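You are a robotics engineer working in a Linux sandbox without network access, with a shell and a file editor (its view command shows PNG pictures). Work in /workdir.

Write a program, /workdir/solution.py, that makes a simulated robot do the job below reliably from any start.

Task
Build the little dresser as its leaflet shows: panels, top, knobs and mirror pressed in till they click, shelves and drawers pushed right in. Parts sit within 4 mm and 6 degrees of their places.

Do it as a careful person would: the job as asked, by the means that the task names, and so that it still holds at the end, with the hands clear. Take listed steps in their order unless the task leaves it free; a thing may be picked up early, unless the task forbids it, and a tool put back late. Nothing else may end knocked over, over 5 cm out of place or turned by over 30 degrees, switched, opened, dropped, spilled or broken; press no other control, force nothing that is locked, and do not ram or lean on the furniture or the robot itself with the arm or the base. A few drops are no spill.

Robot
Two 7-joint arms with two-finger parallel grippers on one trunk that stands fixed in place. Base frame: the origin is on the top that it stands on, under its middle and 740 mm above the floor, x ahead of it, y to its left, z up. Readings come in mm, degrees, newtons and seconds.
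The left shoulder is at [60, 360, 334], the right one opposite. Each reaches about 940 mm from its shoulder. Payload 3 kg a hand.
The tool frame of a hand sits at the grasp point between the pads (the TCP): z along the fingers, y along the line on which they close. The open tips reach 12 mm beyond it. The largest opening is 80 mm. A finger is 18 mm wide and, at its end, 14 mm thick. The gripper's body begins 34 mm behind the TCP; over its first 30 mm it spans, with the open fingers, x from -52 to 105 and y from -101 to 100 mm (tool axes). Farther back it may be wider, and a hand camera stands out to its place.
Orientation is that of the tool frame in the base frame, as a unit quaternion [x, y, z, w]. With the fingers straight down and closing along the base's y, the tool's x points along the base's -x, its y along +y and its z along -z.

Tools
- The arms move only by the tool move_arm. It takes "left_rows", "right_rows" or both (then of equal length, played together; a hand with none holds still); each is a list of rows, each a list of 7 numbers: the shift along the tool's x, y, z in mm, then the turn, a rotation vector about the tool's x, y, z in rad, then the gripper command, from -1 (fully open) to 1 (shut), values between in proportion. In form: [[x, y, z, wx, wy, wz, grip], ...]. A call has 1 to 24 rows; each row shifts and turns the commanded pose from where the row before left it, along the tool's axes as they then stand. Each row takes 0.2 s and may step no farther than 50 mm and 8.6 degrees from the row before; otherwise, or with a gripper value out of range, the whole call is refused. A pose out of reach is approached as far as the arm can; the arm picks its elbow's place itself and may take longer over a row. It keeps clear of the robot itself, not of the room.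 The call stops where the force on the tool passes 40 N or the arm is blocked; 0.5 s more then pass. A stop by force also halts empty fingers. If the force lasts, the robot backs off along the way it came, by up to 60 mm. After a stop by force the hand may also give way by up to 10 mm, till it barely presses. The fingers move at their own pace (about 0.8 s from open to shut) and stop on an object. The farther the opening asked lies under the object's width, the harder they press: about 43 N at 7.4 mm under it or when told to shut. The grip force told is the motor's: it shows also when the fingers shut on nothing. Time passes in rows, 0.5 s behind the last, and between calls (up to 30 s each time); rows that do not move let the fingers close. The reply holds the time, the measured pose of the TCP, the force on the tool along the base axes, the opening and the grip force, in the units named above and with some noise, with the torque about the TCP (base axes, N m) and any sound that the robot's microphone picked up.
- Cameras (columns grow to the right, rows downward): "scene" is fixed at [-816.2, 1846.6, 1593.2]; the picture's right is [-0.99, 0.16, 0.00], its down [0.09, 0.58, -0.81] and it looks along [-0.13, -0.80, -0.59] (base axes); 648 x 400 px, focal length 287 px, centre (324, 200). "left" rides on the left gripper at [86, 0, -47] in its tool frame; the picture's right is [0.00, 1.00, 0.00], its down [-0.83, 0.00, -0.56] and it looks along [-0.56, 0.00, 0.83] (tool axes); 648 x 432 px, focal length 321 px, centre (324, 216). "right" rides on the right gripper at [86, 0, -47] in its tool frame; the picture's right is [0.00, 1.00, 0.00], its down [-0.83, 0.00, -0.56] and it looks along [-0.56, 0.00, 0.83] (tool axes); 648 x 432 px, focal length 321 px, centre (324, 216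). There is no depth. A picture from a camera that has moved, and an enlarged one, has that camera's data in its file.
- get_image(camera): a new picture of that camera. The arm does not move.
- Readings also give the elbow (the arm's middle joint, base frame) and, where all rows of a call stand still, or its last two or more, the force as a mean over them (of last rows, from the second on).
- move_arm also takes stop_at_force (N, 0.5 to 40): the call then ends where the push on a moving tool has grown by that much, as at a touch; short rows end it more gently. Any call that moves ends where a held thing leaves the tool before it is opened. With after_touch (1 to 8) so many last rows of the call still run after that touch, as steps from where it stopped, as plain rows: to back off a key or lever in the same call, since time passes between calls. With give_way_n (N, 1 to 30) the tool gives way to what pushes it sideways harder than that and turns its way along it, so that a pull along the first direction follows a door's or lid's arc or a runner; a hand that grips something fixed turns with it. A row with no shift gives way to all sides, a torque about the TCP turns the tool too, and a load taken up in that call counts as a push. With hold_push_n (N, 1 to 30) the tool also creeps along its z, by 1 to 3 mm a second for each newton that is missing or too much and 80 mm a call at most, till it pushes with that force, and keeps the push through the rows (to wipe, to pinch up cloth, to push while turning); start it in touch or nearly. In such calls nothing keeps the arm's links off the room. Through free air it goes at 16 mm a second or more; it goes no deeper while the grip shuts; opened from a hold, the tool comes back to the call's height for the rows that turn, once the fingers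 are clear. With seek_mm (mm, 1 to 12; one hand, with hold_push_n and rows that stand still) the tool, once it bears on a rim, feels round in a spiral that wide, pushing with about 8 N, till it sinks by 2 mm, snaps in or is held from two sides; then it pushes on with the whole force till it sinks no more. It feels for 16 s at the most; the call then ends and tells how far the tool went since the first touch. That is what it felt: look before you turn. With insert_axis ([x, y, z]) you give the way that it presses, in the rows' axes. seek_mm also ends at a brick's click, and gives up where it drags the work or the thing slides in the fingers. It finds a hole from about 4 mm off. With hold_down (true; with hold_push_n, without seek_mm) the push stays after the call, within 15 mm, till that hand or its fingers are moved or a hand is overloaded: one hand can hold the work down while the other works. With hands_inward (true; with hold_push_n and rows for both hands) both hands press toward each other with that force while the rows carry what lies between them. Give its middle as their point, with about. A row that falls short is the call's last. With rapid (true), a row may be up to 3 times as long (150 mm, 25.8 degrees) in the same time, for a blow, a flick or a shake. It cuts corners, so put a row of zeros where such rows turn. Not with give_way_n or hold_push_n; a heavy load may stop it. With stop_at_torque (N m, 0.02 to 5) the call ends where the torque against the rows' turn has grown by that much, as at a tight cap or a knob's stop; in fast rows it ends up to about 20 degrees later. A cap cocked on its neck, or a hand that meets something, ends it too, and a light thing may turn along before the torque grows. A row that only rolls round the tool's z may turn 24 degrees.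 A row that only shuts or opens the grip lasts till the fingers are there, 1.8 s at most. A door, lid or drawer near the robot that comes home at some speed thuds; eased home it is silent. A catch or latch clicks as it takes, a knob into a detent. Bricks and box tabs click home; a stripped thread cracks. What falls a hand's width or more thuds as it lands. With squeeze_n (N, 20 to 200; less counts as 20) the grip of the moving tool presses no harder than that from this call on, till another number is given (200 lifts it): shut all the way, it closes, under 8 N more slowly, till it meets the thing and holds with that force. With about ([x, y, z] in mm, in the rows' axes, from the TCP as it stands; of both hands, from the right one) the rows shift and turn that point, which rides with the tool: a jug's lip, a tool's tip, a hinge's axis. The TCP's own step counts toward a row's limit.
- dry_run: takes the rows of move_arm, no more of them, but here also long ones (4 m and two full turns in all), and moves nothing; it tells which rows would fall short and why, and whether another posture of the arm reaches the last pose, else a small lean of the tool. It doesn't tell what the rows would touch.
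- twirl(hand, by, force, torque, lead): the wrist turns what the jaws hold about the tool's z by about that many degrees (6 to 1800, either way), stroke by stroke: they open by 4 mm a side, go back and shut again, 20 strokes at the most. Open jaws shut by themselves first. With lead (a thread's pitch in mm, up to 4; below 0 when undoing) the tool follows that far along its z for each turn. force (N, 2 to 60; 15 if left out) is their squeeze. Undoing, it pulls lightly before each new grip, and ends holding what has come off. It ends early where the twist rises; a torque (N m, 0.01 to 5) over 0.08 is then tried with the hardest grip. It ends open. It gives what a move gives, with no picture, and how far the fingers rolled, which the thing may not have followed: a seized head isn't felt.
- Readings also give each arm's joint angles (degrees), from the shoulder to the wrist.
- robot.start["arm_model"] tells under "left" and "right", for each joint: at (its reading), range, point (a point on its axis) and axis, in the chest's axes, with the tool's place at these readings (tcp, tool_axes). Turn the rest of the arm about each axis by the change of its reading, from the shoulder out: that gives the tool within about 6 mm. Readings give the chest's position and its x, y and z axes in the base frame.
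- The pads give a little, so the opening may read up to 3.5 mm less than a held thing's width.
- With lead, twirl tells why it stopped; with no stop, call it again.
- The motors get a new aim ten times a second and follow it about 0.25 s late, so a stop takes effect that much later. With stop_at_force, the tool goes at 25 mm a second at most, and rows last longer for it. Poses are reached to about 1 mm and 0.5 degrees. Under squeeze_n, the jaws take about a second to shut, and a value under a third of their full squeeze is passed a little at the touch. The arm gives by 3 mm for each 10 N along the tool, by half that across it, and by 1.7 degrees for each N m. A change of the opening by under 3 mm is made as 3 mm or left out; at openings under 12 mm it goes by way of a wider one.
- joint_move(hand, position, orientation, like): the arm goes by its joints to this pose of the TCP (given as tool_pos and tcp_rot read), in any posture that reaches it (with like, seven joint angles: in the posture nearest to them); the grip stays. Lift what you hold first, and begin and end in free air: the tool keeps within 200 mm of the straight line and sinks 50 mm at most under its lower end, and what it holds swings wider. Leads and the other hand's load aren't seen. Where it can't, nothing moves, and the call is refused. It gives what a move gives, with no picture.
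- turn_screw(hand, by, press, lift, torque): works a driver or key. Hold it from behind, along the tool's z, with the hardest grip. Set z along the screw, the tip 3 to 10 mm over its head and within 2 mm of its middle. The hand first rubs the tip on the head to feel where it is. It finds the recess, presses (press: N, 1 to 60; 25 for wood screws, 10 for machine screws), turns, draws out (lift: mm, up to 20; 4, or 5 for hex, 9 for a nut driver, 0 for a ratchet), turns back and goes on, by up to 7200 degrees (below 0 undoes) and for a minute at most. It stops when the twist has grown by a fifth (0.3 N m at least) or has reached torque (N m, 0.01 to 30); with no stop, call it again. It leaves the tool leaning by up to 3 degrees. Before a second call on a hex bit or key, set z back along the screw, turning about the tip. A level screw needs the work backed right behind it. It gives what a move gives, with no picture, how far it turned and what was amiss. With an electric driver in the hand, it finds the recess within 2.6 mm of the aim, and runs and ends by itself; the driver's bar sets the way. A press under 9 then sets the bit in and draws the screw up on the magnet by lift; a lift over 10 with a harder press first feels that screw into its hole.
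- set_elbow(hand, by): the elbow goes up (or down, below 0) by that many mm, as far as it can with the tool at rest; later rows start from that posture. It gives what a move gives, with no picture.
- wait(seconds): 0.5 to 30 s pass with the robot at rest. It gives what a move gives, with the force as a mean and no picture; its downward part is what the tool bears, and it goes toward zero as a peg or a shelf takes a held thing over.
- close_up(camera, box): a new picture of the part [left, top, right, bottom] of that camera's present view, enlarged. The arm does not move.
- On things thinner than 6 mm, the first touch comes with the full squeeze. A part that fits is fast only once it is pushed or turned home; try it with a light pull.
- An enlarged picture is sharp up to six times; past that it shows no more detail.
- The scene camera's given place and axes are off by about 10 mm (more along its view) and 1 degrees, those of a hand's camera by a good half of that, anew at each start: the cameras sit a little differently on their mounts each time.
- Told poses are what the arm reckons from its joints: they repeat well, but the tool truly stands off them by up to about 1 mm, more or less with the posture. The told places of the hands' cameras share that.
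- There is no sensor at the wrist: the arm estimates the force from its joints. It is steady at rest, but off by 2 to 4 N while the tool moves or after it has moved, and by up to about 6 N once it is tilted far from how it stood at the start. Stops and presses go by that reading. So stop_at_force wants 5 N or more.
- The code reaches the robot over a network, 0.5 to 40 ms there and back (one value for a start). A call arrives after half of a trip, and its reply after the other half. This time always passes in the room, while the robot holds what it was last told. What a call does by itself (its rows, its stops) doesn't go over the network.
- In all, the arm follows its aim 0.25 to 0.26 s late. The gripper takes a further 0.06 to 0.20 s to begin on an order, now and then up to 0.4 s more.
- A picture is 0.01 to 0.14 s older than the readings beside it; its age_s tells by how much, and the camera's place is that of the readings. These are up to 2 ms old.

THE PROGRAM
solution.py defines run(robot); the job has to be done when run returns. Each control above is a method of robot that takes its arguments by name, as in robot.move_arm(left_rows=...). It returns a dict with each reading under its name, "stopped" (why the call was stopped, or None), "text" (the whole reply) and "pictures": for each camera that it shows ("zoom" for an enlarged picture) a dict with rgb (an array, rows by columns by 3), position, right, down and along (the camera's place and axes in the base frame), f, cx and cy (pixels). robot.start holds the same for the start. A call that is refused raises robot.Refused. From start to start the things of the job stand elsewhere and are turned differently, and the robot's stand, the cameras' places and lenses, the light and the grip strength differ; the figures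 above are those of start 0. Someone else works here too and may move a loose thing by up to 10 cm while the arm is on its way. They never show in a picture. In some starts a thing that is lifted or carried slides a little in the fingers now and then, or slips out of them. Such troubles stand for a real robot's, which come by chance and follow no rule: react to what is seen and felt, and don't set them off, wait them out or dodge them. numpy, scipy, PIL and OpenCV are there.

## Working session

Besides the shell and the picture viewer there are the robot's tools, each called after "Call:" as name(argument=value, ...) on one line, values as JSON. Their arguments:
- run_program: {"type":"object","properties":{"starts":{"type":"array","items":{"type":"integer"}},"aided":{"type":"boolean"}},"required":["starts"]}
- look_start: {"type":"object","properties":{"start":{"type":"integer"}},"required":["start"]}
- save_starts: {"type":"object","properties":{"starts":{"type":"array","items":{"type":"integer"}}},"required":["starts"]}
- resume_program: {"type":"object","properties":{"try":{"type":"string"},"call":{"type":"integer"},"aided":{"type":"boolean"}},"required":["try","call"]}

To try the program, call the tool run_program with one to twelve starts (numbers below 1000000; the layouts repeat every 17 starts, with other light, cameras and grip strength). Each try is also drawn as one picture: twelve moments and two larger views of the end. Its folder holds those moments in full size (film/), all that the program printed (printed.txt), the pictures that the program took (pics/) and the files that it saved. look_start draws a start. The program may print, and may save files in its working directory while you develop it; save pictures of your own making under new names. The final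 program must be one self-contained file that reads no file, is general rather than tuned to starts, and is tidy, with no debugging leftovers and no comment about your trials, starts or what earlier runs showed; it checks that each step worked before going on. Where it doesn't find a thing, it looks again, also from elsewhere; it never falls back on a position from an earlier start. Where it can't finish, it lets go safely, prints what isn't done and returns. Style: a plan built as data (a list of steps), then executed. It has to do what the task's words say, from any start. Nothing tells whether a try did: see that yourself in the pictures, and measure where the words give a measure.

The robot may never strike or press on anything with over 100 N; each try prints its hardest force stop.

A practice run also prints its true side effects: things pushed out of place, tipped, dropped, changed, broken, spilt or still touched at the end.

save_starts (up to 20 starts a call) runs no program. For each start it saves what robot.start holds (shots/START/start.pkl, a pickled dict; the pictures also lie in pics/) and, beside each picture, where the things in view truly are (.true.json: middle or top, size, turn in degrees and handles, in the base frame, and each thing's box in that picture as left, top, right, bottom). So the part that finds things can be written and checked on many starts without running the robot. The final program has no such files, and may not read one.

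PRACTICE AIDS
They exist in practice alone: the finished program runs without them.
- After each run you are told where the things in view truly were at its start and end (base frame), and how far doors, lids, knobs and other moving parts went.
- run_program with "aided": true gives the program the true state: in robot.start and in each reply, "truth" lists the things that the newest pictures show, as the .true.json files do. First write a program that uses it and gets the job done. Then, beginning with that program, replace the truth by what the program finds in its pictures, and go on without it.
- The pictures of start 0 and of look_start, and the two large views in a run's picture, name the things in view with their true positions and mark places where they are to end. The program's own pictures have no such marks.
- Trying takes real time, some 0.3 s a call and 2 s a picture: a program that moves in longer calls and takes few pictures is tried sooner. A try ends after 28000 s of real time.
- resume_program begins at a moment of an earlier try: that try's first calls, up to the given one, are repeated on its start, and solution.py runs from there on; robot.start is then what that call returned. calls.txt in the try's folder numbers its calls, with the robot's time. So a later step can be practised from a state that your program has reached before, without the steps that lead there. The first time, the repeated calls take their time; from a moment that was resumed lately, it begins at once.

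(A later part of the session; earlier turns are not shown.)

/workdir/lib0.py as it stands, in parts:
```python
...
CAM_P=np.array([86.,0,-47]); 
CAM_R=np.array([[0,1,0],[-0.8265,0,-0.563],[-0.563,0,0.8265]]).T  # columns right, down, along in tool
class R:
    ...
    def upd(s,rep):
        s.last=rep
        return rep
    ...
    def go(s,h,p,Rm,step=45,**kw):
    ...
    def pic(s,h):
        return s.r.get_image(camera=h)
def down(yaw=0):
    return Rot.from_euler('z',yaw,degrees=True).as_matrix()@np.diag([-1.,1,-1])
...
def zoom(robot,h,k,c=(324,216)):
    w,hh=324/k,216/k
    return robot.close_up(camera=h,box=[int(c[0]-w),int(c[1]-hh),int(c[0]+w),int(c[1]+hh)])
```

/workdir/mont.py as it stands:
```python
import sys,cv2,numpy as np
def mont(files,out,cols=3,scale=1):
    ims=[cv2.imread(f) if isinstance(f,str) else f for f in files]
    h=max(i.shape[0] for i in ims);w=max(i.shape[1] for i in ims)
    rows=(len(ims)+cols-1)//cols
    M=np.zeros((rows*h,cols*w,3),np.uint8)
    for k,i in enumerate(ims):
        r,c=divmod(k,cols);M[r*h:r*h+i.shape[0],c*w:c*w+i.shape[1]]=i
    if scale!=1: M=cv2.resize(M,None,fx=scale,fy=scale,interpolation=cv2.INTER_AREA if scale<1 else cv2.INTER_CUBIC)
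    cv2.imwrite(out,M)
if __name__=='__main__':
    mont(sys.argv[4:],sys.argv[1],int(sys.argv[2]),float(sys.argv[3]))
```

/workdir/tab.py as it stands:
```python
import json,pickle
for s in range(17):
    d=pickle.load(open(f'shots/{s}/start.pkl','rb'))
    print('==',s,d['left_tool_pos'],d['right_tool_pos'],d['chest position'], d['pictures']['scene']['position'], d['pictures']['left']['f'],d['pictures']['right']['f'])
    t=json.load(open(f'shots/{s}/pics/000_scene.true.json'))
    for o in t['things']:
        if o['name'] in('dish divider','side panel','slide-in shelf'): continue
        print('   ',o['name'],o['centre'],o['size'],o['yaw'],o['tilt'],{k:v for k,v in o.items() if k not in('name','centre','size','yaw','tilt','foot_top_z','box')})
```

View /workdir/pics/m1.png

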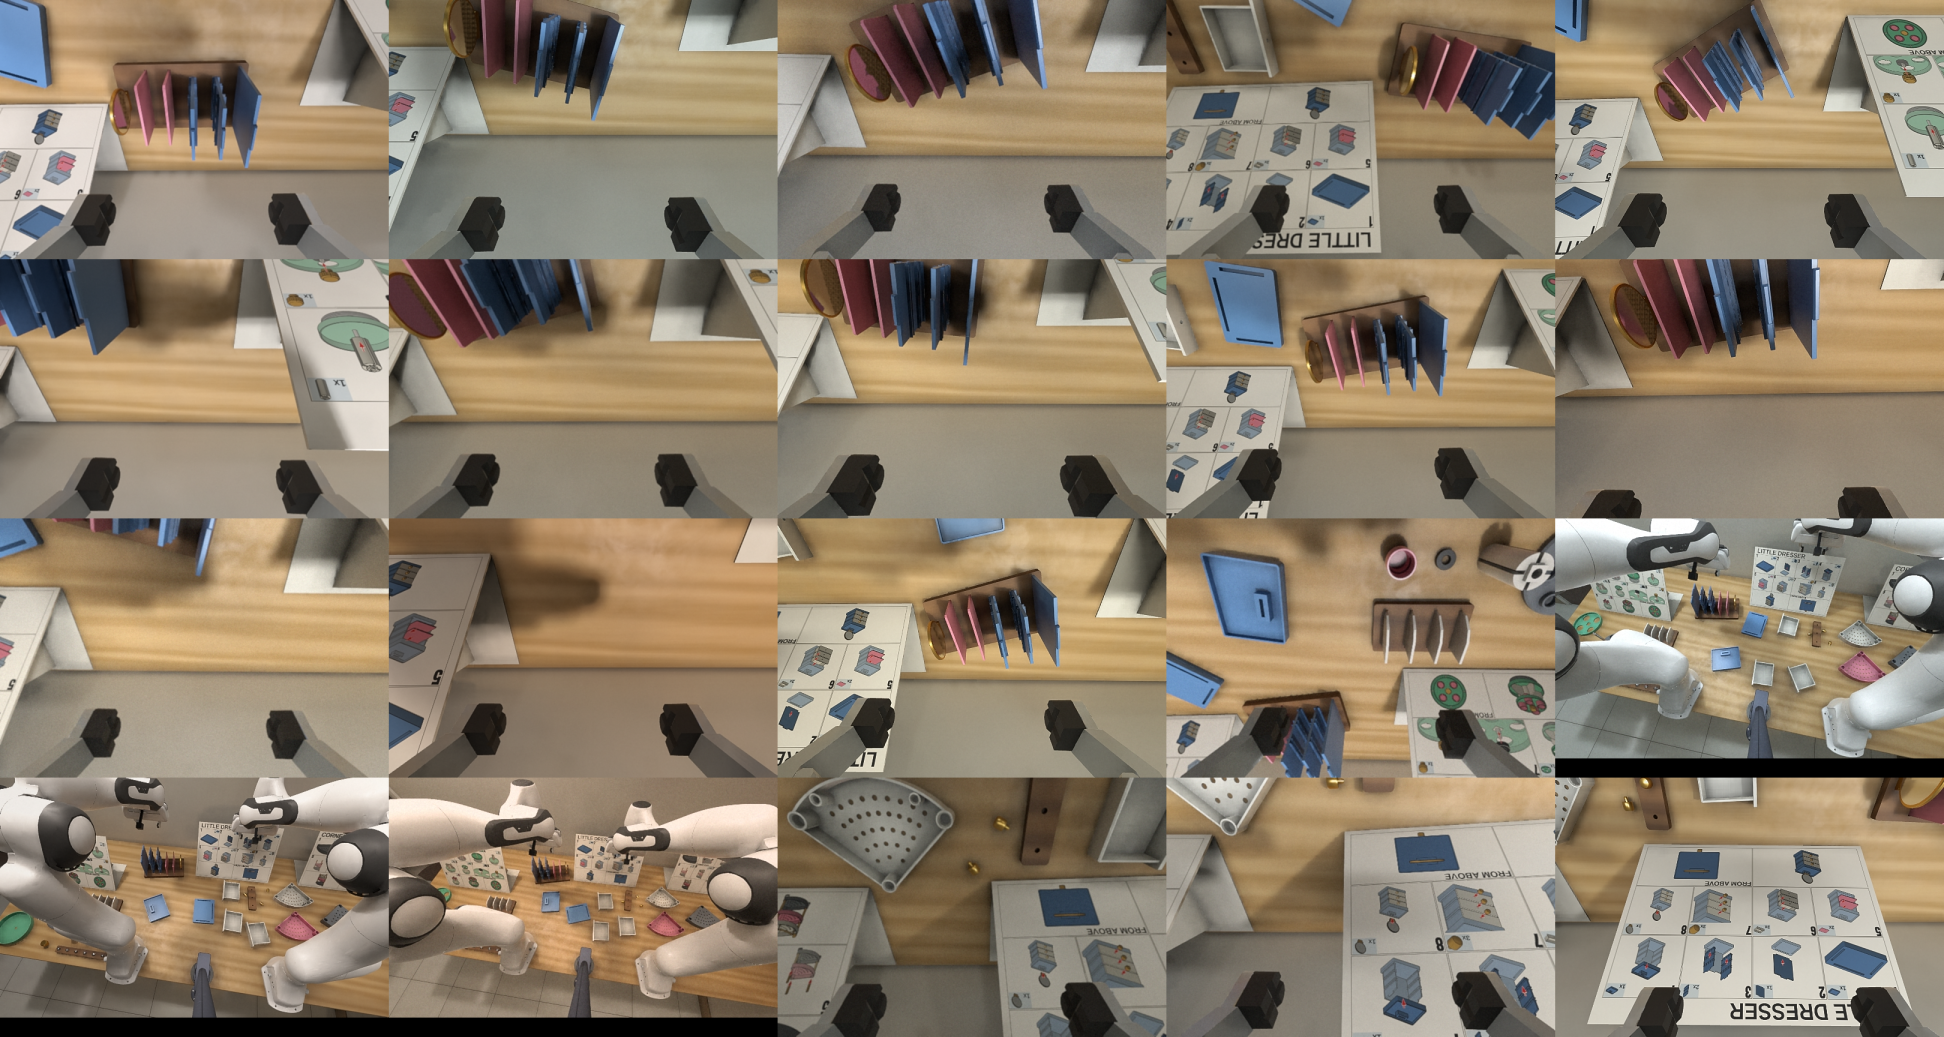

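View /workdir/runs/004_start6/film.png

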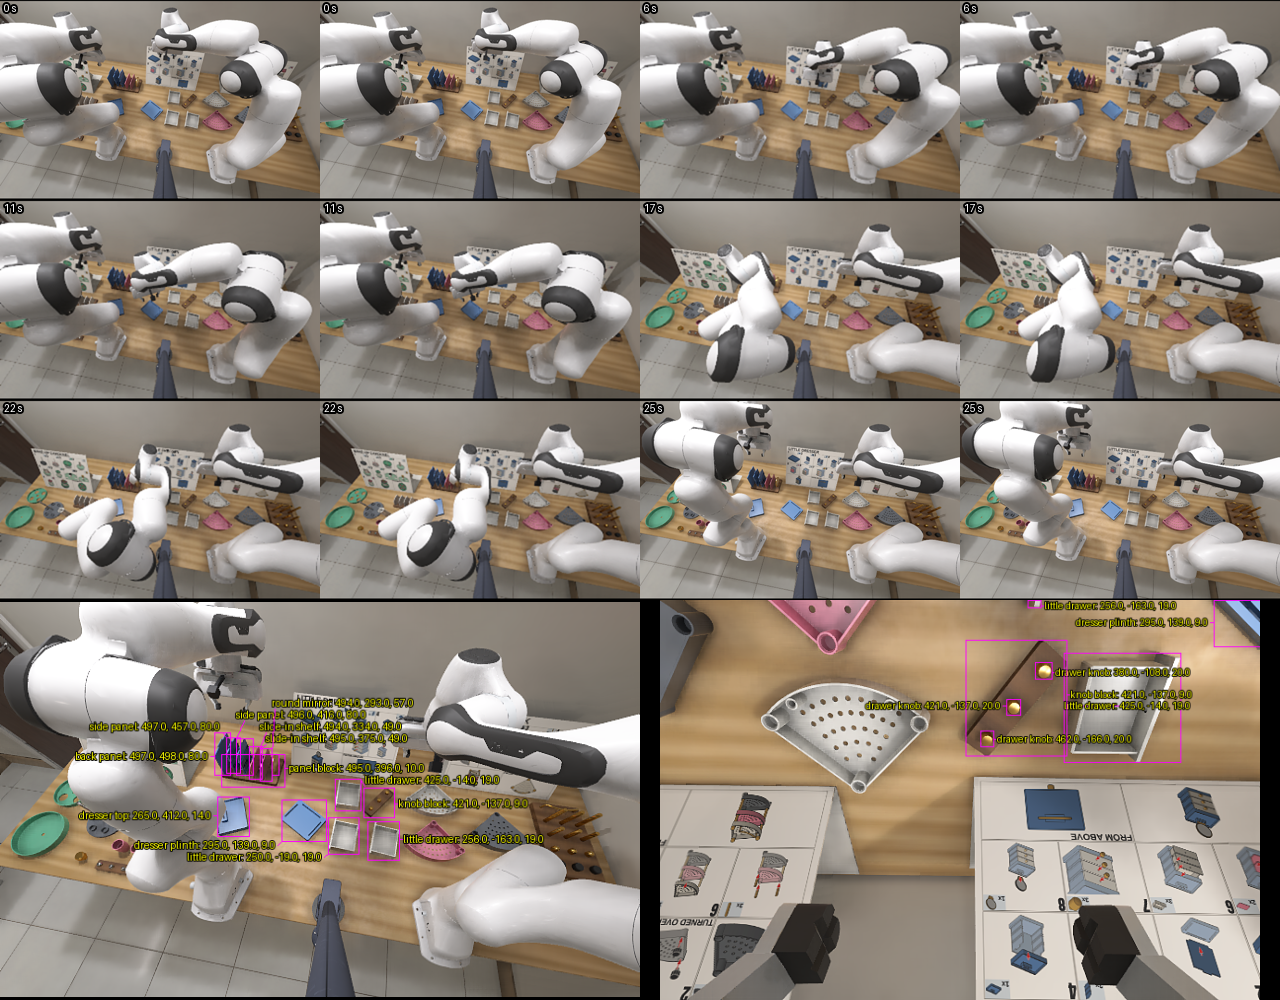

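```bash
cd /workdir; mkdir -p src; cat > src/kin.py <<'E'
class Arm:
    """Kinematics of one arm, from the screw axes that the robot tells."""

    def __init__(self, model, chest_pos, chest_axes):
        A, o = np.array(chest_axes, float).T, np.array(chest_pos, float)
        self.at = np.radians(model["at"])
        self.lo, self.hi = np.radians(model["range"]).T
        self.points = np.array(model["point"]) @ A.T + o
        self.axes = unit(np.array(model["axis"]) @ A.T)
        self.home = pose(A @ model["tcp"] + o, Rot.from_matrix(A @ np.array(model["tool_axes"]).T).as_matrix())
        self.K = np.array([np.cross(np.eye(3), a) for a in self.axes])
        self.KK = self.K @ self.K

    def chain(self, q):
        """For postures q (n, 7): the tool poses, and the points and axes of the joints."""
        n = len(q)
        R, t = np.tile(np.eye(3), (n, 1, 1)), np.zeros((n, 3))
        points, axes = np.empty((n, 7, 3)), np.empty((n, 7, 3))
        s, c = np.sin(q - self.at), 1 - np.cos(q - self.at)
        for j in range(7):
            points[:, j], axes[:, j] = R @ self.points[j] + t, R @ self.axes[j]
            R = R @ (np.eye(3) + s[:, j, None, None] * self.K[j] + c[:, j, None, None] * self.KK[j])
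            t = points[:, j] - R @ self.points[j]
        T = np.tile(np.eye(4), (n, 1, 1))
        T[:, :3, :3], T[:, :3, 3] = R @ self.home[:3, :3], R @ self.home[:3, 3] + t
        return T, points, axes

    def solve(self, goal, q, steps=30, centre=0.0):
        """Damped least squares from the postures q to the poses goal; centre pulls off the joint limits."""
        q = np.array(q, float)
        mid, half = (self.hi + self.lo) / 2, (self.hi - self.lo) / 2
        for i in range(steps + 1):
            T, points, axes = self.chain(q)
            turn = Rot.from_matrix(goal[..., :3, :3] @ T[:, :3, :3].transpose(0, 2, 1)).as_rotvec()
            err = np.hstack([(goal[..., :3, 3] - T[:, :3, 3]) / 300, turn])
            size = np.linalg.norm(err, axis=1, keepdims=True)
            if i == steps or (not centre and size.max() < 1e-3):
                return q, size[:, 0] < 4e-3
            J = np.concatenate([np.cross(axes, T[:, None, :3, 3] - points) / 300, axes], 2)
            inverse = np.linalg.solve(J.transpose(0, 2, 1) @ J + (1e-3 + 0.02 * size[..., None]) * np.eye(6), J.transpose(0, 2, 1))
            dq = (err[:, None] @ inverse)[:, 0]
            if centre and i < steps - 5:
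                pull = -centre * ((q - mid) / half) ** 7
                dq += pull - (pull[:, None] @ J @ inverse)[:, 0]
            dq /= np.maximum(1, np.abs(dq).max(1, keepdims=True) / 0.5)
            q = np.clip(q + dq, self.lo, self.hi)

    def slack(self, q):
        """Degrees left to the nearest joint limit."""
        return np.degrees(np.minimum(q - self.lo, self.hi - q).min(-1))
E
cat > src/head.py <<'E'
import json
import cv2
import numpy as np
from scipy.spatial.transform import Rotation as Rot

def unit(v):
    v = np.asarray(v, float)
    return v / np.linalg.norm(v, axis=-1, keepdims=True)

def pose(p=(0, 0, 0), R=np.eye(3)):
    T = np.eye(4)
    T[:3, :3], T[:3, 3] = R, p
    return T
E
cat src/head.py src/kin.py > k0.py; python3 - <<'E'
from k0 import *
import pickle,time
d=pickle.load(open('shots/6/start.pkl','rb'))
A={h:Arm(d['arm_model'][h],d['chest position'],d['chest axes']) for h in('left','right')}
for h,q in (('left',[-75.6, -8.6, 69.2, 120.1, 4.5, 87.4, -10.0]),('left',[-45.6, -61.8, 77.7, 152.8, 49.3, 56.2, 50.7]),('right',[75.9, 14.8, -22.9, 129.6, -6.1, 41.2, 118.4])):
    print(np.round(A[h].chain(np.radians([q]))[0][0,:3,3],1))
rng=np.random.default_rng(0)
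G=pose([233,455,25],np.diag([-1.,1,-1]))
t=time.time();q,ok=A['left'].solve(G,rng.uniform(A['left'].lo,A['left'].hi,(300,7)),40,0.3);print(time.time()-t,ok.mean())
q=q[ok];o=np.argsort(-A['left'].slack(q))
print(np.round(np.c_[np.degrees(q),A['left'].slack(q)][o][::8]))
E
```

```text
[498.5 395.7 326.6]
[428.3 224.3 228. ]
[390.   45.8 151.7]
0.05081915855407715 0.15666666666666668
[[  -1.   15.   -6.  166.  127.    2. -134.    8.]
 [ -67.   15.   14.  168. -122.    4.   69.    6.]
 [ -96.   18.   38.  171. -114.   12.   55.    3.]
 [-108.   21.   48.  172. -112.   17.   50.    2.]
 [-114.   23.   52.  172. -111.   19.   48.    2.]
 [  58.  -28. -123.  173. -110.   25.   44.    1.]]
```

```bash
cd /workdir; cat > e1.py <<'E'
def jm(r,h,T,seedq=None):
    a=r.A[h]; rng=np.random.default_rng(0)
    q0=np.radians(r.last[h+'_joint angles'])
    q,ok=a.solve(T,np.vstack([q0,rng.uniform(a.lo,a.hi,(200,7))]),40,0.3)
    q=q[ok]; k=np.argmin(np.abs(q-q0).sum(1)-np.minimum(a.slack(q),25)/10)
    rep=r.upd(r.r.joint_move(hand=h,position=T[:3,3].tolist(),orientation=Rot.from_matrix(T[:3,:3]).as_quat().tolist(),like=np.degrees(q[k]).tolist()))
    print('like',np.round(np.degrees(q[k]),1),'got',rep[h+'_joint angles'],np.round(np.array(rep[h+'_tool_pos'])-T[:3,3],1),rep['clock'],rep['stopped'])
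    return rep
def lookT(target,dist,az,el,roll=0):
    a,e=np.radians([az,el])
    al=np.array([np.cos(a)*np.cos(e),np.sin(a)*np.cos(e),-np.sin(e)])
    rt=np.array([-np.sin(a),np.cos(a),0]); dn=np.cross(al,rt)
    C=np.array([rt,dn,al]).T@Rot.from_euler('z',roll,degrees=True).as_matrix()
    Rm=Rot.from_matrix(C@CAM_R.T).as_matrix()
    return pose(np.array(target)-dist*al-Rm@CAM_P,Rm)
def run(robot):
    r=R(robot); d=robot.start
    r.A={h:Arm(d['arm_model'][h],d['chest position'],d['chest axes']) for h in('left','right')}
    rep=jm(r,'right',pose([400,-200,400],down(0))); print(rep['text'])
    jm(r,'left',lookT([400,-200,450],450,-90,0))
    zoom(robot,'left',1.7); zoom(robot,'left',5,(324,240))
    r.grip['right']=1
    rep=jm(r,'right',pose([400,-200,400],down(-90)))
    zoom(robot,'left',1.7); zoom(robot,'left',4,(324,240))
    r.upd(robot.move_arm(right_rows=[[0,0,0,0,0,0,1]]))
    zoom(robot,'left',5,(324,240))
    r.pic('right'); zoom(robot,'right',3,(324,350))
    r.upd(robot.move_arm(right_rows=[[0,0,0,0,0,0,0]]*3))
    r.pic('right'); zoom(robot,'right',2,(324,324))
    rep=robot.dry_run(right_rows=[[0,0,300,0,0,0,0],[-600,0,0,0,0,0,0]]); print(rep)
    rep=robot.dry_run(right_rows=[[0,0,30,0,0,0,0]]); print(rep)
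E
cat lib0.py k0.py e1.py > solution.py
```

```text
(no output)
```

Call:
run_program(starts=[6])

```text
start 6: the program ran to its end; ended at 10 s after 16 calls; force stops 0; side effects: none; picture: runs/005_start6/film.png
truly, at the start (base frame, mm): dresser plinth middle [295.0, 139.0, 9.0], turned -120.0 degrees; slide-in shelf middle [495.0, 375.0, 49.0], turned -1.0 degrees; slide-in shelf middle [494.0, 334.0, 49.0], turned -1.0 degrees; little drawer middle [250.0, -19.0, 19.0], turned 177.0 degrees; little drawer middle [425.0, -14.0, 19.0], turned -180.0 degrees; little drawer middle [256.0, -163.0, 19.0], turned 174.0 degrees; back panel middle [497.0, 498.0, 80.0], turned -1.0 degrees; side panel middle [497.0, 457.0, 80.0], turned -91.0 degrees; side panel middle [496.0, 416.0, 80.0], turned -91.0 degrees; dresser top middle [265.0, 412.0, 14.0], turned 26.0 degrees; round mirror middle [494.0, 293.0, 57.0], turned -1.0 degrees; dresser leaflet middle [626.0, 31.0, 133.0], turned -90.0 degrees; dish divider middle [265.0, 595.0, 35.0], turned -180.0 degrees; dish divider middle [265.0, 635.0, 35.0], turned -180.0 degrees; panel block middle [495.0, 396.0, 10.0], turned -91.0 degrees; dish divider middle [265.0, 675.0, 35.0], turned -180.0 degrees
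truly, at the end (base frame, mm): dresser plinth middle [295.0, 139.0, 9.0], turned -120.0 degrees; slide-in shelf middle [495.0, 375.0, 49.0], turned -1.0 degrees; slide-in shelf middle [494.0, 334.0, 49.0], turned -1.0 degrees; little drawer middle [250.0, -19.0, 19.0], turned 177.0 degrees; little drawer middle [425.0, -14.0, 19.0], turned -180.0 degrees; little drawer middle [256.0, -163.0, 19.0], turned 174.0 degrees; back panel middle [497.0, 498.0, 80.0], turned -1.0 degrees; side panel middle [497.0, 457.0, 80.0], turned -91.0 degrees; side panel middle [496.0, 416.0, 80.0], turned -91.0 degrees; dresser top middle [265.0, 412.0, 14.0], turned 26.0 degrees; drawer knob middle [421.0, -137.0, 20.0], turned -126.0 degrees; drawer knob middle [462.0, -166.0, 20.0], turned -126.0 degrees; round mirror middle [494.0, 293.0, 57.0], turned -1.0 degrees; knob block middle [421.0, -137.0, 9.0], turned -126.0 degrees; white corner tray middle [469.0, -340.0, 15.0], turned -90.0 degrees; pink corner tray middle [292.0, -340.0, 15.0], turned -90.0 degrees
like [ 35.5 -33.5  -8.6 140.5  -5.   72.7  29.8] got [33.4, -33.5, -6.9, 140.6, -4.0, 72.6, 28.9] [-0.4 -0.5  0.1] 2.4 None
clock: 2.4
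left_tool_pos: [408.4, 522.1, 310.5]
left_tcp_rot: [0.0, 1.0, 0.0, 0.0]
left_ft_force: [-0.7, 0.2, -0.2]
left_moment: [-0.04, -0.17, 0.04]
left_grip_width: 80.1
left_grip_force: 0.0
left_joint angles: [-26.9, -27.4, 1.8, 149.6, 1.0, 57.9, -25.8]
left_elbow: [-2.9, 324.8, 652.9]
right_tool_pos: [399.6, -200.5, 400.1]
right_tcp_rot: [0.001, 1.0, 0.001, 0.001]
right_ft_force: [0.2, 1.6, -0.5]
right_moment: [-0.04, 0.19, 0.05]
right_grip_width: 80.1
right_grip_force: 0.1
right_joint angles: [33.4, -33.5, -6.9, 140.6, -4.0, 72.6, 28.9]
right_elbow: [-22.9, -426.9, 643.2]
chest position: [-0.1, -0.3, 334.0]
chest axes: [[1.0, -0.0002, 0.0], [0.0002, 1.0, 0.0], [0.0, 0.0, 1.0]]
head pan, tilt: [10.4, 60.8]
like [  5.8 -39.6   1.1 143.   58.1  77.2 -97.7] got [7.5, -39.5, 0.0, 143.1, 57.3, 76.3, -97.4] [ 0.3 -0.4 -0.4] 4.8 None
like [-16.3 -40.7  33.3 139.6  21.6  77.   95.2] got [-17.1, -41.1, 34.0, 139.7, 22.1, 77.1, 94.8] [-0.1 -0.1 -0.1] 7.1 None
{'stopped': None, 'text': 'every row is in reach', 'every row is in reach': '', 'pictures': {}}
{'stopped': None, 'text': 'every row is in reach', 'every row is in reach': '', 'pictures': {}}
```

```bash
cd /workdir; p=runs/005_start6/pics; ls $p/*.png; python3 mont.py pics/m1.png 3 1 $(ls $p/*.png | grep -v 000_ )
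```

```text
runs/005_start6/pics/000_left.png
runs/005_start6/pics/000_right.png
runs/005_start6/pics/000_scene.png
runs/005_start6/pics/003_zoom.png
runs/005_start6/pics/004_zoom.png
runs/005_start6/pics/007_zoom.png
runs/005_start6/pics/008_zoom.png
runs/005_start6/pics/010_zoom.png
runs/005_start6/pics/011_right.png
runs/005_start6/pics/012_zoom.png
runs/005_start6/pics/014_right.png
runs/005_start6/pics/015_zoom.png
```

View /workdir/pics/m1.png

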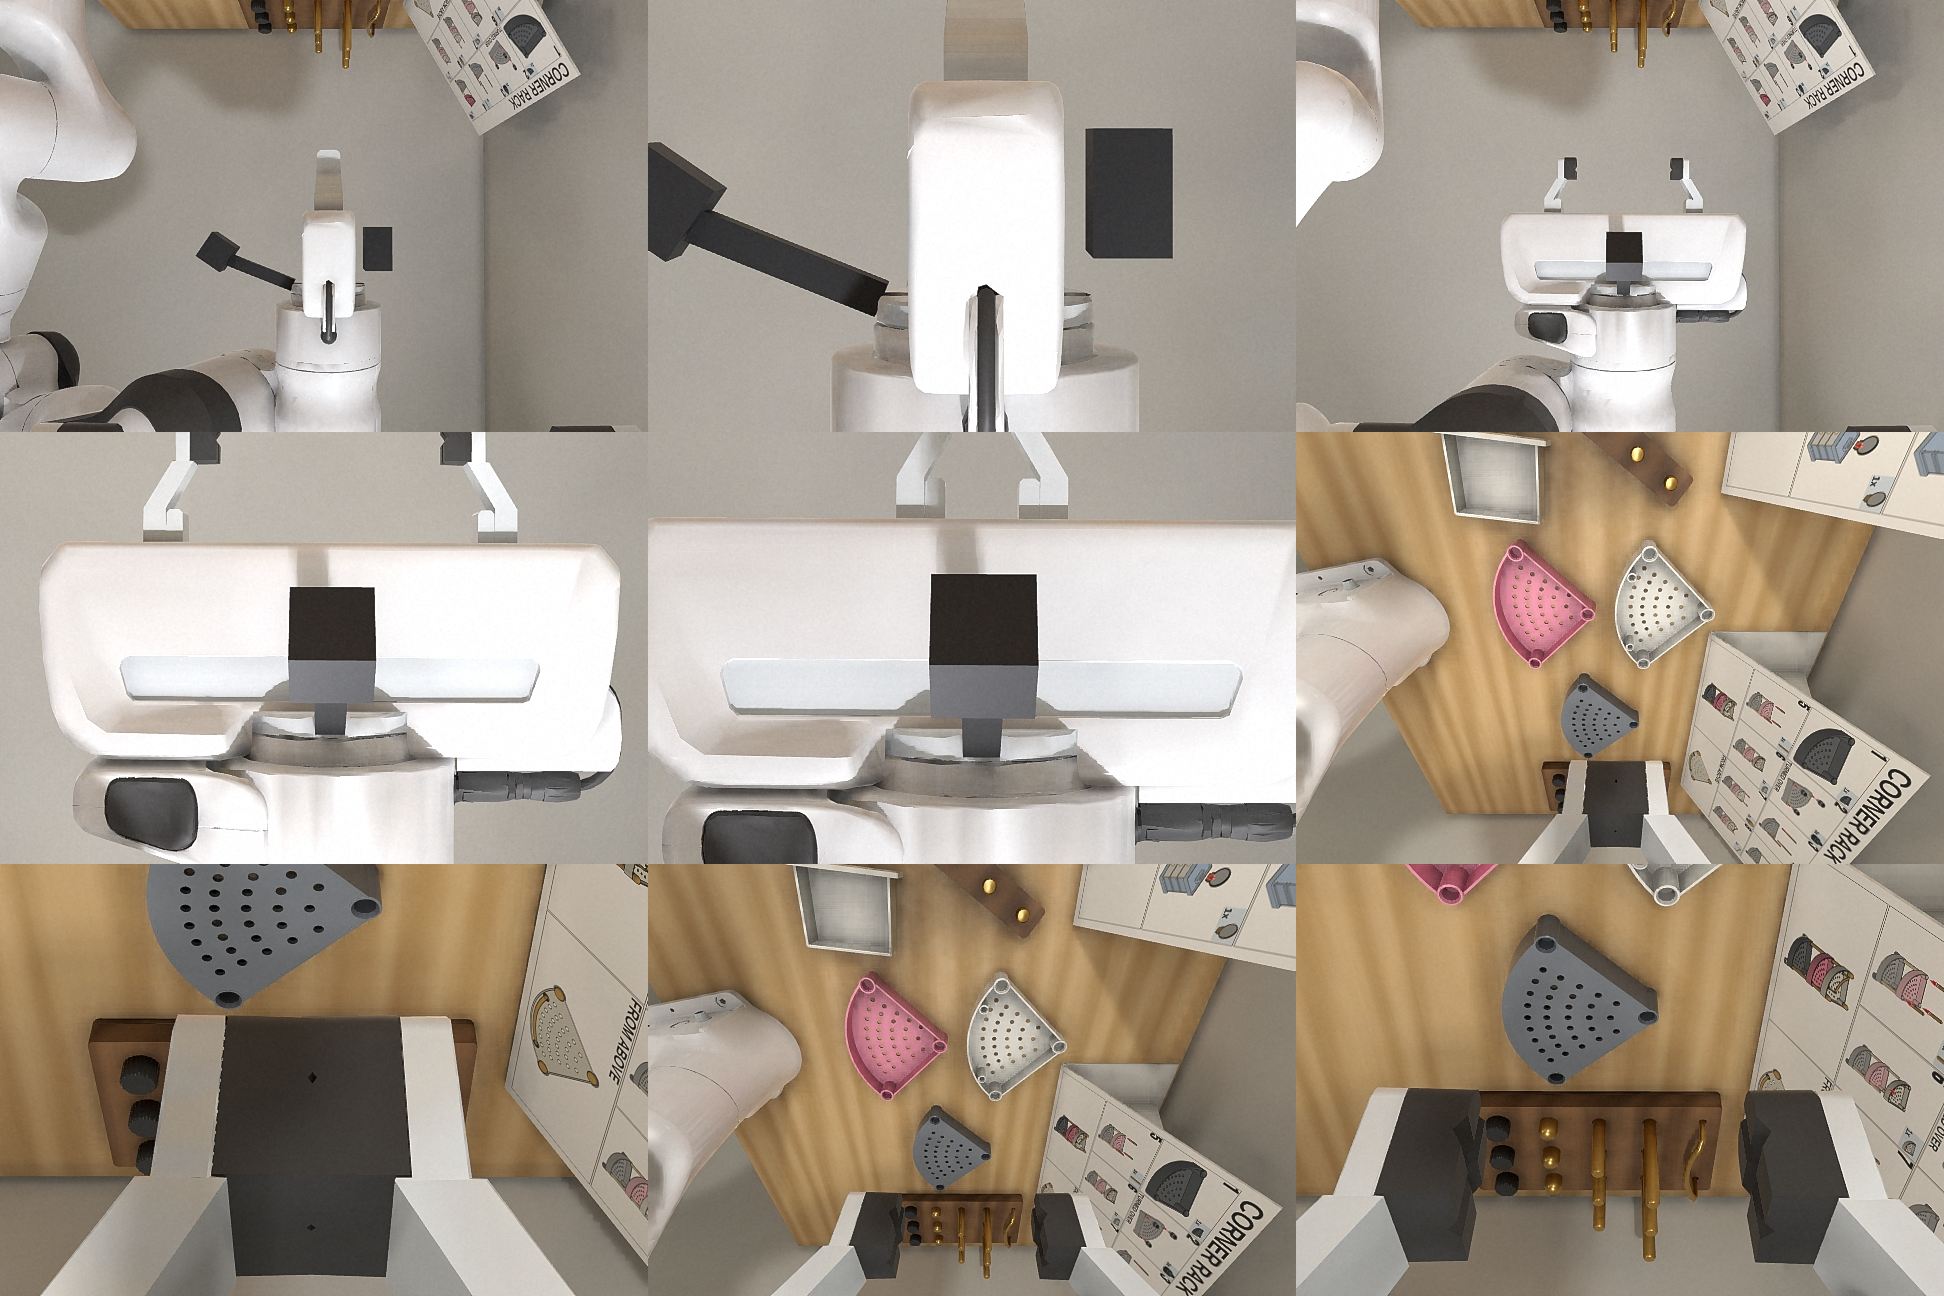

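```bash
cd /workdir
cat > lib1.py <<'E'
def jm(r,h,T,seedq=None,quiet=True):
    a=r.A[h]; rng=np.random.default_rng(0)
    q0=np.radians(r.last[h+'_joint angles'])
    q,ok=a.solve(T,np.vstack([q0,rng.uniform(a.lo,a.hi,(200,7))]),40,0.3)
    q=q[ok]; k=np.argmin(np.abs(q-q0).sum(1)+2*np.abs(q[:,2])+np.abs(q[:,4])-np.minimum(a.slack(q),25)/10)
    rep=r.upd(r.r.joint_move(hand=h,position=T[:3,3].tolist(),orientation=Rot.from_matrix(T[:3,:3]).as_quat().tolist(),like=np.degrees(q[k]).tolist()))
    if not quiet or rep['stopped']: print('like',np.round(np.degrees(q[k]),1),'got',rep[h+'_joint angles'],np.round(np.array(rep[h+'_tool_pos'])-T[:3,3],1),rep['clock'],rep['stopped'])
    return rep
def lookT(target,dist,az,el,roll=0):
    a,e=np.radians([az,el])
    al=np.array([np.cos(a)*np.cos(e),np.sin(a)*np.cos(e),-np.sin(e)])
    rt=np.array([-np.sin(a),np.cos(a),0]); dn=np.cross(al,rt)
    C=np.array([rt,dn,al]).T@Rot.from_euler('z',roll,degrees=True).as_matrix()
    Rm=Rot.from_matrix(C@CAM_R.T).as_matrix()
    return pose(np.array(target)-dist*al-Rm@CAM_P,Rm)
def setup(robot):
    r=R(robot); d=robot.start
    r.A={h:Arm(d['arm_model'][h],d['chest position'],d['chest axes']) for h in('left','right')}
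    return r
def st(r,h,tag=''):
    l=r.last
    extra=[x for x in l['text'].split('\n') if not any(x.startswith(p) for p in('left_','right_','chest','head','clock','left joints','right joints'))]
    print(tag,l['clock'],l[h+'_tool_pos'],l[h+'_tcp_rot'],'F',l[h+'_ft_force'],'M',l[h+'_moment'],'w',l[h+'_grip_width'],l[h+'_grip_force'],l['stopped'],extra)
def mv(r,h,rows,tag='',**kw):
    rows=[list(map(float,x))+[0.]*(6-len(x))+[r.grip[h]] for x in rows]
    r.upd(r.r.move_arm(**{h+'_rows':rows},**kw)); st(r,h,tag); return r.last
def shot(r,h,k,tag,c=(324,216)):
    import pickle
    p=zoom(r.r,h,k,c)['pictures']['zoom'] if k>1 else r.pic(h)['pictures'][h]
    p['last']={a:b for a,b in r.last.items() if a not in('pictures','truth')}; p['hand']=h
    pickle.dump(p,open(tag+'.pkl','wb'))
E
cat > e1.py <<'E'
def run(robot):
    r=setup(robot)
    P=[295,139,18]
    jm(r,'left',pose([350,600,400],down(0)))
    for i,(az,el,d) in enumerate([(0,80,260),(90,80,260),(180,70,260),(-60,65,260),(60,50,240),(30,60,170)]):
        jm(r,'right',lookT(P,d,az,el)); shot(r,'right',1.7 if d>200 else 1.1,f'R{i}')
    for i,(az,el,d) in enumerate([(0,88,220),(-90,45,220)]):
        jm(r,'right',lookT([425,-14,25],d,az,el)); shot(r,'right',1.9,f'D{i}')
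    jm(r,'right',pose([350,-300,400],down(0)))
    for i,(az,el,d) in enumerate([(0,80,260),(-90,80,260),(-170,70,260),(-60,50,240)]):
        jm(r,'left',lookT(P,d,az,el)); shot(r,'left',1.7,f'L{i}')
    for i,(az,el,d) in enumerate([(26,88,240),(-64,50,240)]):
        jm(r,'left',lookT([265,412,18],d,az,el)); shot(r,'left',1.7,f'T{i}')
    jm(r,'left',pose([497,498,300],down(-1))); st(r,'left')
    for i in range(5): mv(r,'left',[[0.2,0,0]],'fine')
    for i in range(3): mv(r,'left',[[0,0,0]],'zero')
    for i in range(2): mv(r,'left',[[0,-0.5,0]],'fine')
    r.grip['left']=0.4
    r.go('left',[497,498,170],down(-1)); shot(r,'left',1,'G0')
    r.go('left',[497,498,135],down(-1)); st(r,'left')
    r.grip['left']=1; mv(r,'left',[[0,0,0]],'shut')
    mv(r,'left',[[0,0,-5]]*4,'lift'); mv(r,'left',[[0,0,-40]]*4,'lift'); shot(r,'left',1,'G1')
    r.go('left',[380,250,330],down(0))
    jm(r,'right',lookT([380,250,265],300,90,0)); shot(r,'right',1.3,'B0'); shot(r,'right',5,'B1',(265,160))
E
cat lib0.py k0.py lib1.py e1.py > solution.py
```

```text
(no output)
```

Call:
run_program(starts=[6], aided=true)

```text
start 6: the program ran to its end; ended at 76 s after 52 calls; force stops 0; side effects: dr back is still touched; picture: runs/006_start6/film.png
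truly, at the start (base frame, mm): dresser plinth middle [295.0, 139.0, 9.0], turned -120.0 degrees; slide-in shelf middle [495.0, 375.0, 49.0], turned -1.0 degrees; slide-in shelf middle [494.0, 334.0, 49.0], turned -1.0 degrees; little drawer middle [250.0, -19.0, 19.0], turned 177.0 degrees; little drawer middle [425.0, -14.0, 19.0], turned -180.0 degrees; little drawer middle [256.0, -163.0, 19.0], turned 174.0 degrees; back panel middle [497.0, 498.0, 80.0], turned -1.0 degrees; side panel middle [497.0, 457.0, 80.0], turned -91.0 degrees; side panel middle [496.0, 416.0, 80.0], turned -91.0 degrees; dresser top middle [265.0, 412.0, 14.0], turned 26.0 degrees; round mirror middle [494.0, 293.0, 57.0], turned -1.0 degrees; dresser leaflet middle [626.0, 31.0, 133.0], turned -90.0 degrees; dish divider middle [265.0, 595.0, 35.0], turned -180.0 degrees; dish divider middle [265.0, 635.0, 35.0], turned -180.0 degrees; panel block middle [495.0, 396.0, 10.0], turned -91.0 degrees; dish divider middle [265.0, 675.0, 35.0], turned -180.0 degrees
truly, at the end (base frame, mm): dresser plinth middle [295.0, 139.0, 9.0], turned -120.0 degrees; slide-in shelf middle [495.0, 375.0, 49.0], turned -1.0 degrees; slide-in shelf middle [494.0, 334.0, 49.0], turned -1.0 degrees; little drawer middle [250.0, -19.0, 19.0], turned 177.0 degrees; little drawer middle [425.0, -14.0, 19.0], turned -180.0 degrees; little drawer middle [256.0, -163.0, 19.0], turned 174.0 degrees; back panel middle [380.0, 250.0, 275.0], turned 0.0 degrees; side panel middle [497.0, 457.0, 80.0], turned -91.0 degrees; side panel middle [496.0, 416.0, 80.0], turned -91.0 degrees; dresser top middle [265.0, 412.0, 14.0], turned 26.0 degrees; round mirror middle [494.0, 293.0, 57.0], turned -1.0 degrees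; dresser leaflet middle [626.0, 31.0, 133.0], turned -90.0 degrees; knob block middle [421.0, -137.0, 9.0], turned -126.0 degrees; panel block middle [495.0, 396.0, 10.0], turned -91.0 degrees
 57.2 [497.0, 497.4, 299.7] [0.009, 1.0, 0.001, 0.0] F [-1.0, 2.0, -0.8] M [-0.29, -0.05, 0.22] w 80.1 0.2 None []
fine 57.9 [497.0, 497.6, 299.7] [0.009, 1.0, 0.002, 0.0] F [-1.5, 2.1, -0.8] M [-0.31, -0.11, 0.22] w 80.1 0.1 None []
fine 58.6 [497.0, 497.7, 299.7] [0.009, 1.0, 0.002, 0.0] F [-1.2, 2.0, -0.7] M [-0.3, -0.07, 0.22] w 80.1 0.1 None []
fine 59.3 [497.0, 497.6, 299.7] [0.009, 1.0, 0.002, 0.0] F [-1.1, 1.8, -0.7] M [-0.28, -0.07, 0.22] w 80.1 0.1 None []
fine 60.0 [496.0, 497.7, 299.8] [0.009, 1.0, 0.002, 0.001] F [-0.2, 1.6, 0.5] M [-0.24, -0.06, 0.31] w 80.1 0.0 None []
fine 60.7 [496.0, 497.7, 299.8] [0.01, 1.0, 0.002, 0.0] F [-0.3, 1.7, 0.6] M [-0.24, -0.07, 0.3] w 80.1 0.1 None []
zero 61.4 [496.0, 497.7, 299.8] [0.01, 1.0, 0.002, 0.0] F [-0.4, 1.9, 0.4] M [-0.27, -0.09, 0.31] w 80.1 0.0 None []
zero 62.1 [496.0, 497.7, 299.8] [0.01, 1.0, 0.002, 0.0] F [-0.2, 1.8, 0.5] M [-0.26, -0.06, 0.3] w 80.1 0.1 None []
zero 62.8 [496.0, 497.7, 299.8] [0.01, 1.0, 0.002, 0.0] F [-0.4, 1.7, 0.3] M [-0.25, -0.08, 0.31] w 80.1 0.2 None []
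fine 63.5 [496.0, 497.7, 299.8] [0.01, 1.0, 0.002, 0.0] F [-0.2, 1.8, 0.3] M [-0.26, -0.06, 0.31] w 80.1 0.1 None []
fine 64.2 [496.0, 497.7, 299.8] [0.01, 1.0, 0.002, 0.0] F [-0.3, 2.0, 0.4] M [-0.27, -0.07, 0.31] w 80.1 0.1 None []
left to [497. 498. 170.] err [-0.7 -0.9  0. ] 0.39 [-27.6, 0.6, 10.1, 145.3, 0.3, 34.0, -18.9]
left to [497. 498. 135.] err [ 0.2 -0.6  0.4] 0.67 [-27.3, 6.0, 9.6, 145.4, -2.6, 29.1, -16.1]
 66.2 [497.2, 497.4, 135.4] [0.005, 1.0, 0.002, -0.004] F [-0.3, 0.4, -0.3] M [-0.17, -0.01, 0.13] w 23.4 0.0 None []
shut 67.3 [497.1, 497.6, 135.3] [0.006, 1.0, 0.002, -0.004] F [-0.6, 0.7, -0.6] M [-0.07, -0.02, 0.08] w 4.5 40.7 None []
lift 68.6 [497.2, 497.6, 155.5] [0.005, 1.0, 0.002, -0.004] F [0.3, -0.6, -2.5] M [-0.07, 0.04, 0.08] w 4.5 40.9 None []
lift 69.9 [497.9, 497.3, 314.9] [0.006, 1.0, 0.002, -0.001] F [-0.3, -0.3, -1.4] M [0.13, -0.22, 0.18] w 4.5 41.5 None []
left to [380. 250. 330.] err [-0.4 -0.2  1. ] 0.23 [-7.1, -41.6, 23.8, 153.8, 17.1, 66.5, 4.1]
```

```bash
cd /workdir; ls runs/006_start6/ ; cat > vw.py <<'E'
import pickle,sys,cv2
from mont import mont
def load(run,tag): return pickle.load(open(f'runs/{run}/{tag}.pkl','rb'))
if __name__=='__main__':
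    import glob
    run=glob.glob('runs/'+sys.argv[1]+'*')[0][5:]
    mont([load(run,t)['rgb'][...,::-1] for t in sys.argv[4:]],'pics/m1.png',int(sys.argv[2]),float(sys.argv[3]))
E
python3 vw.py 006 3 1 G0 G1 B0 B1 T1 D1
```

```text
B0.pkl
B1.pkl
D0.pkl
D1.pkl
G0.pkl
G1.pkl
L0.pkl
L1.pkl
L2.pkl
L3.pkl
R0.pkl
R1.pkl
R2.pkl
R3.pkl
R4.pkl
R5.pkl
T0.pkl
T1.pkl
calls.txt
film
film.png
pics
printed.txt
solution.py
```

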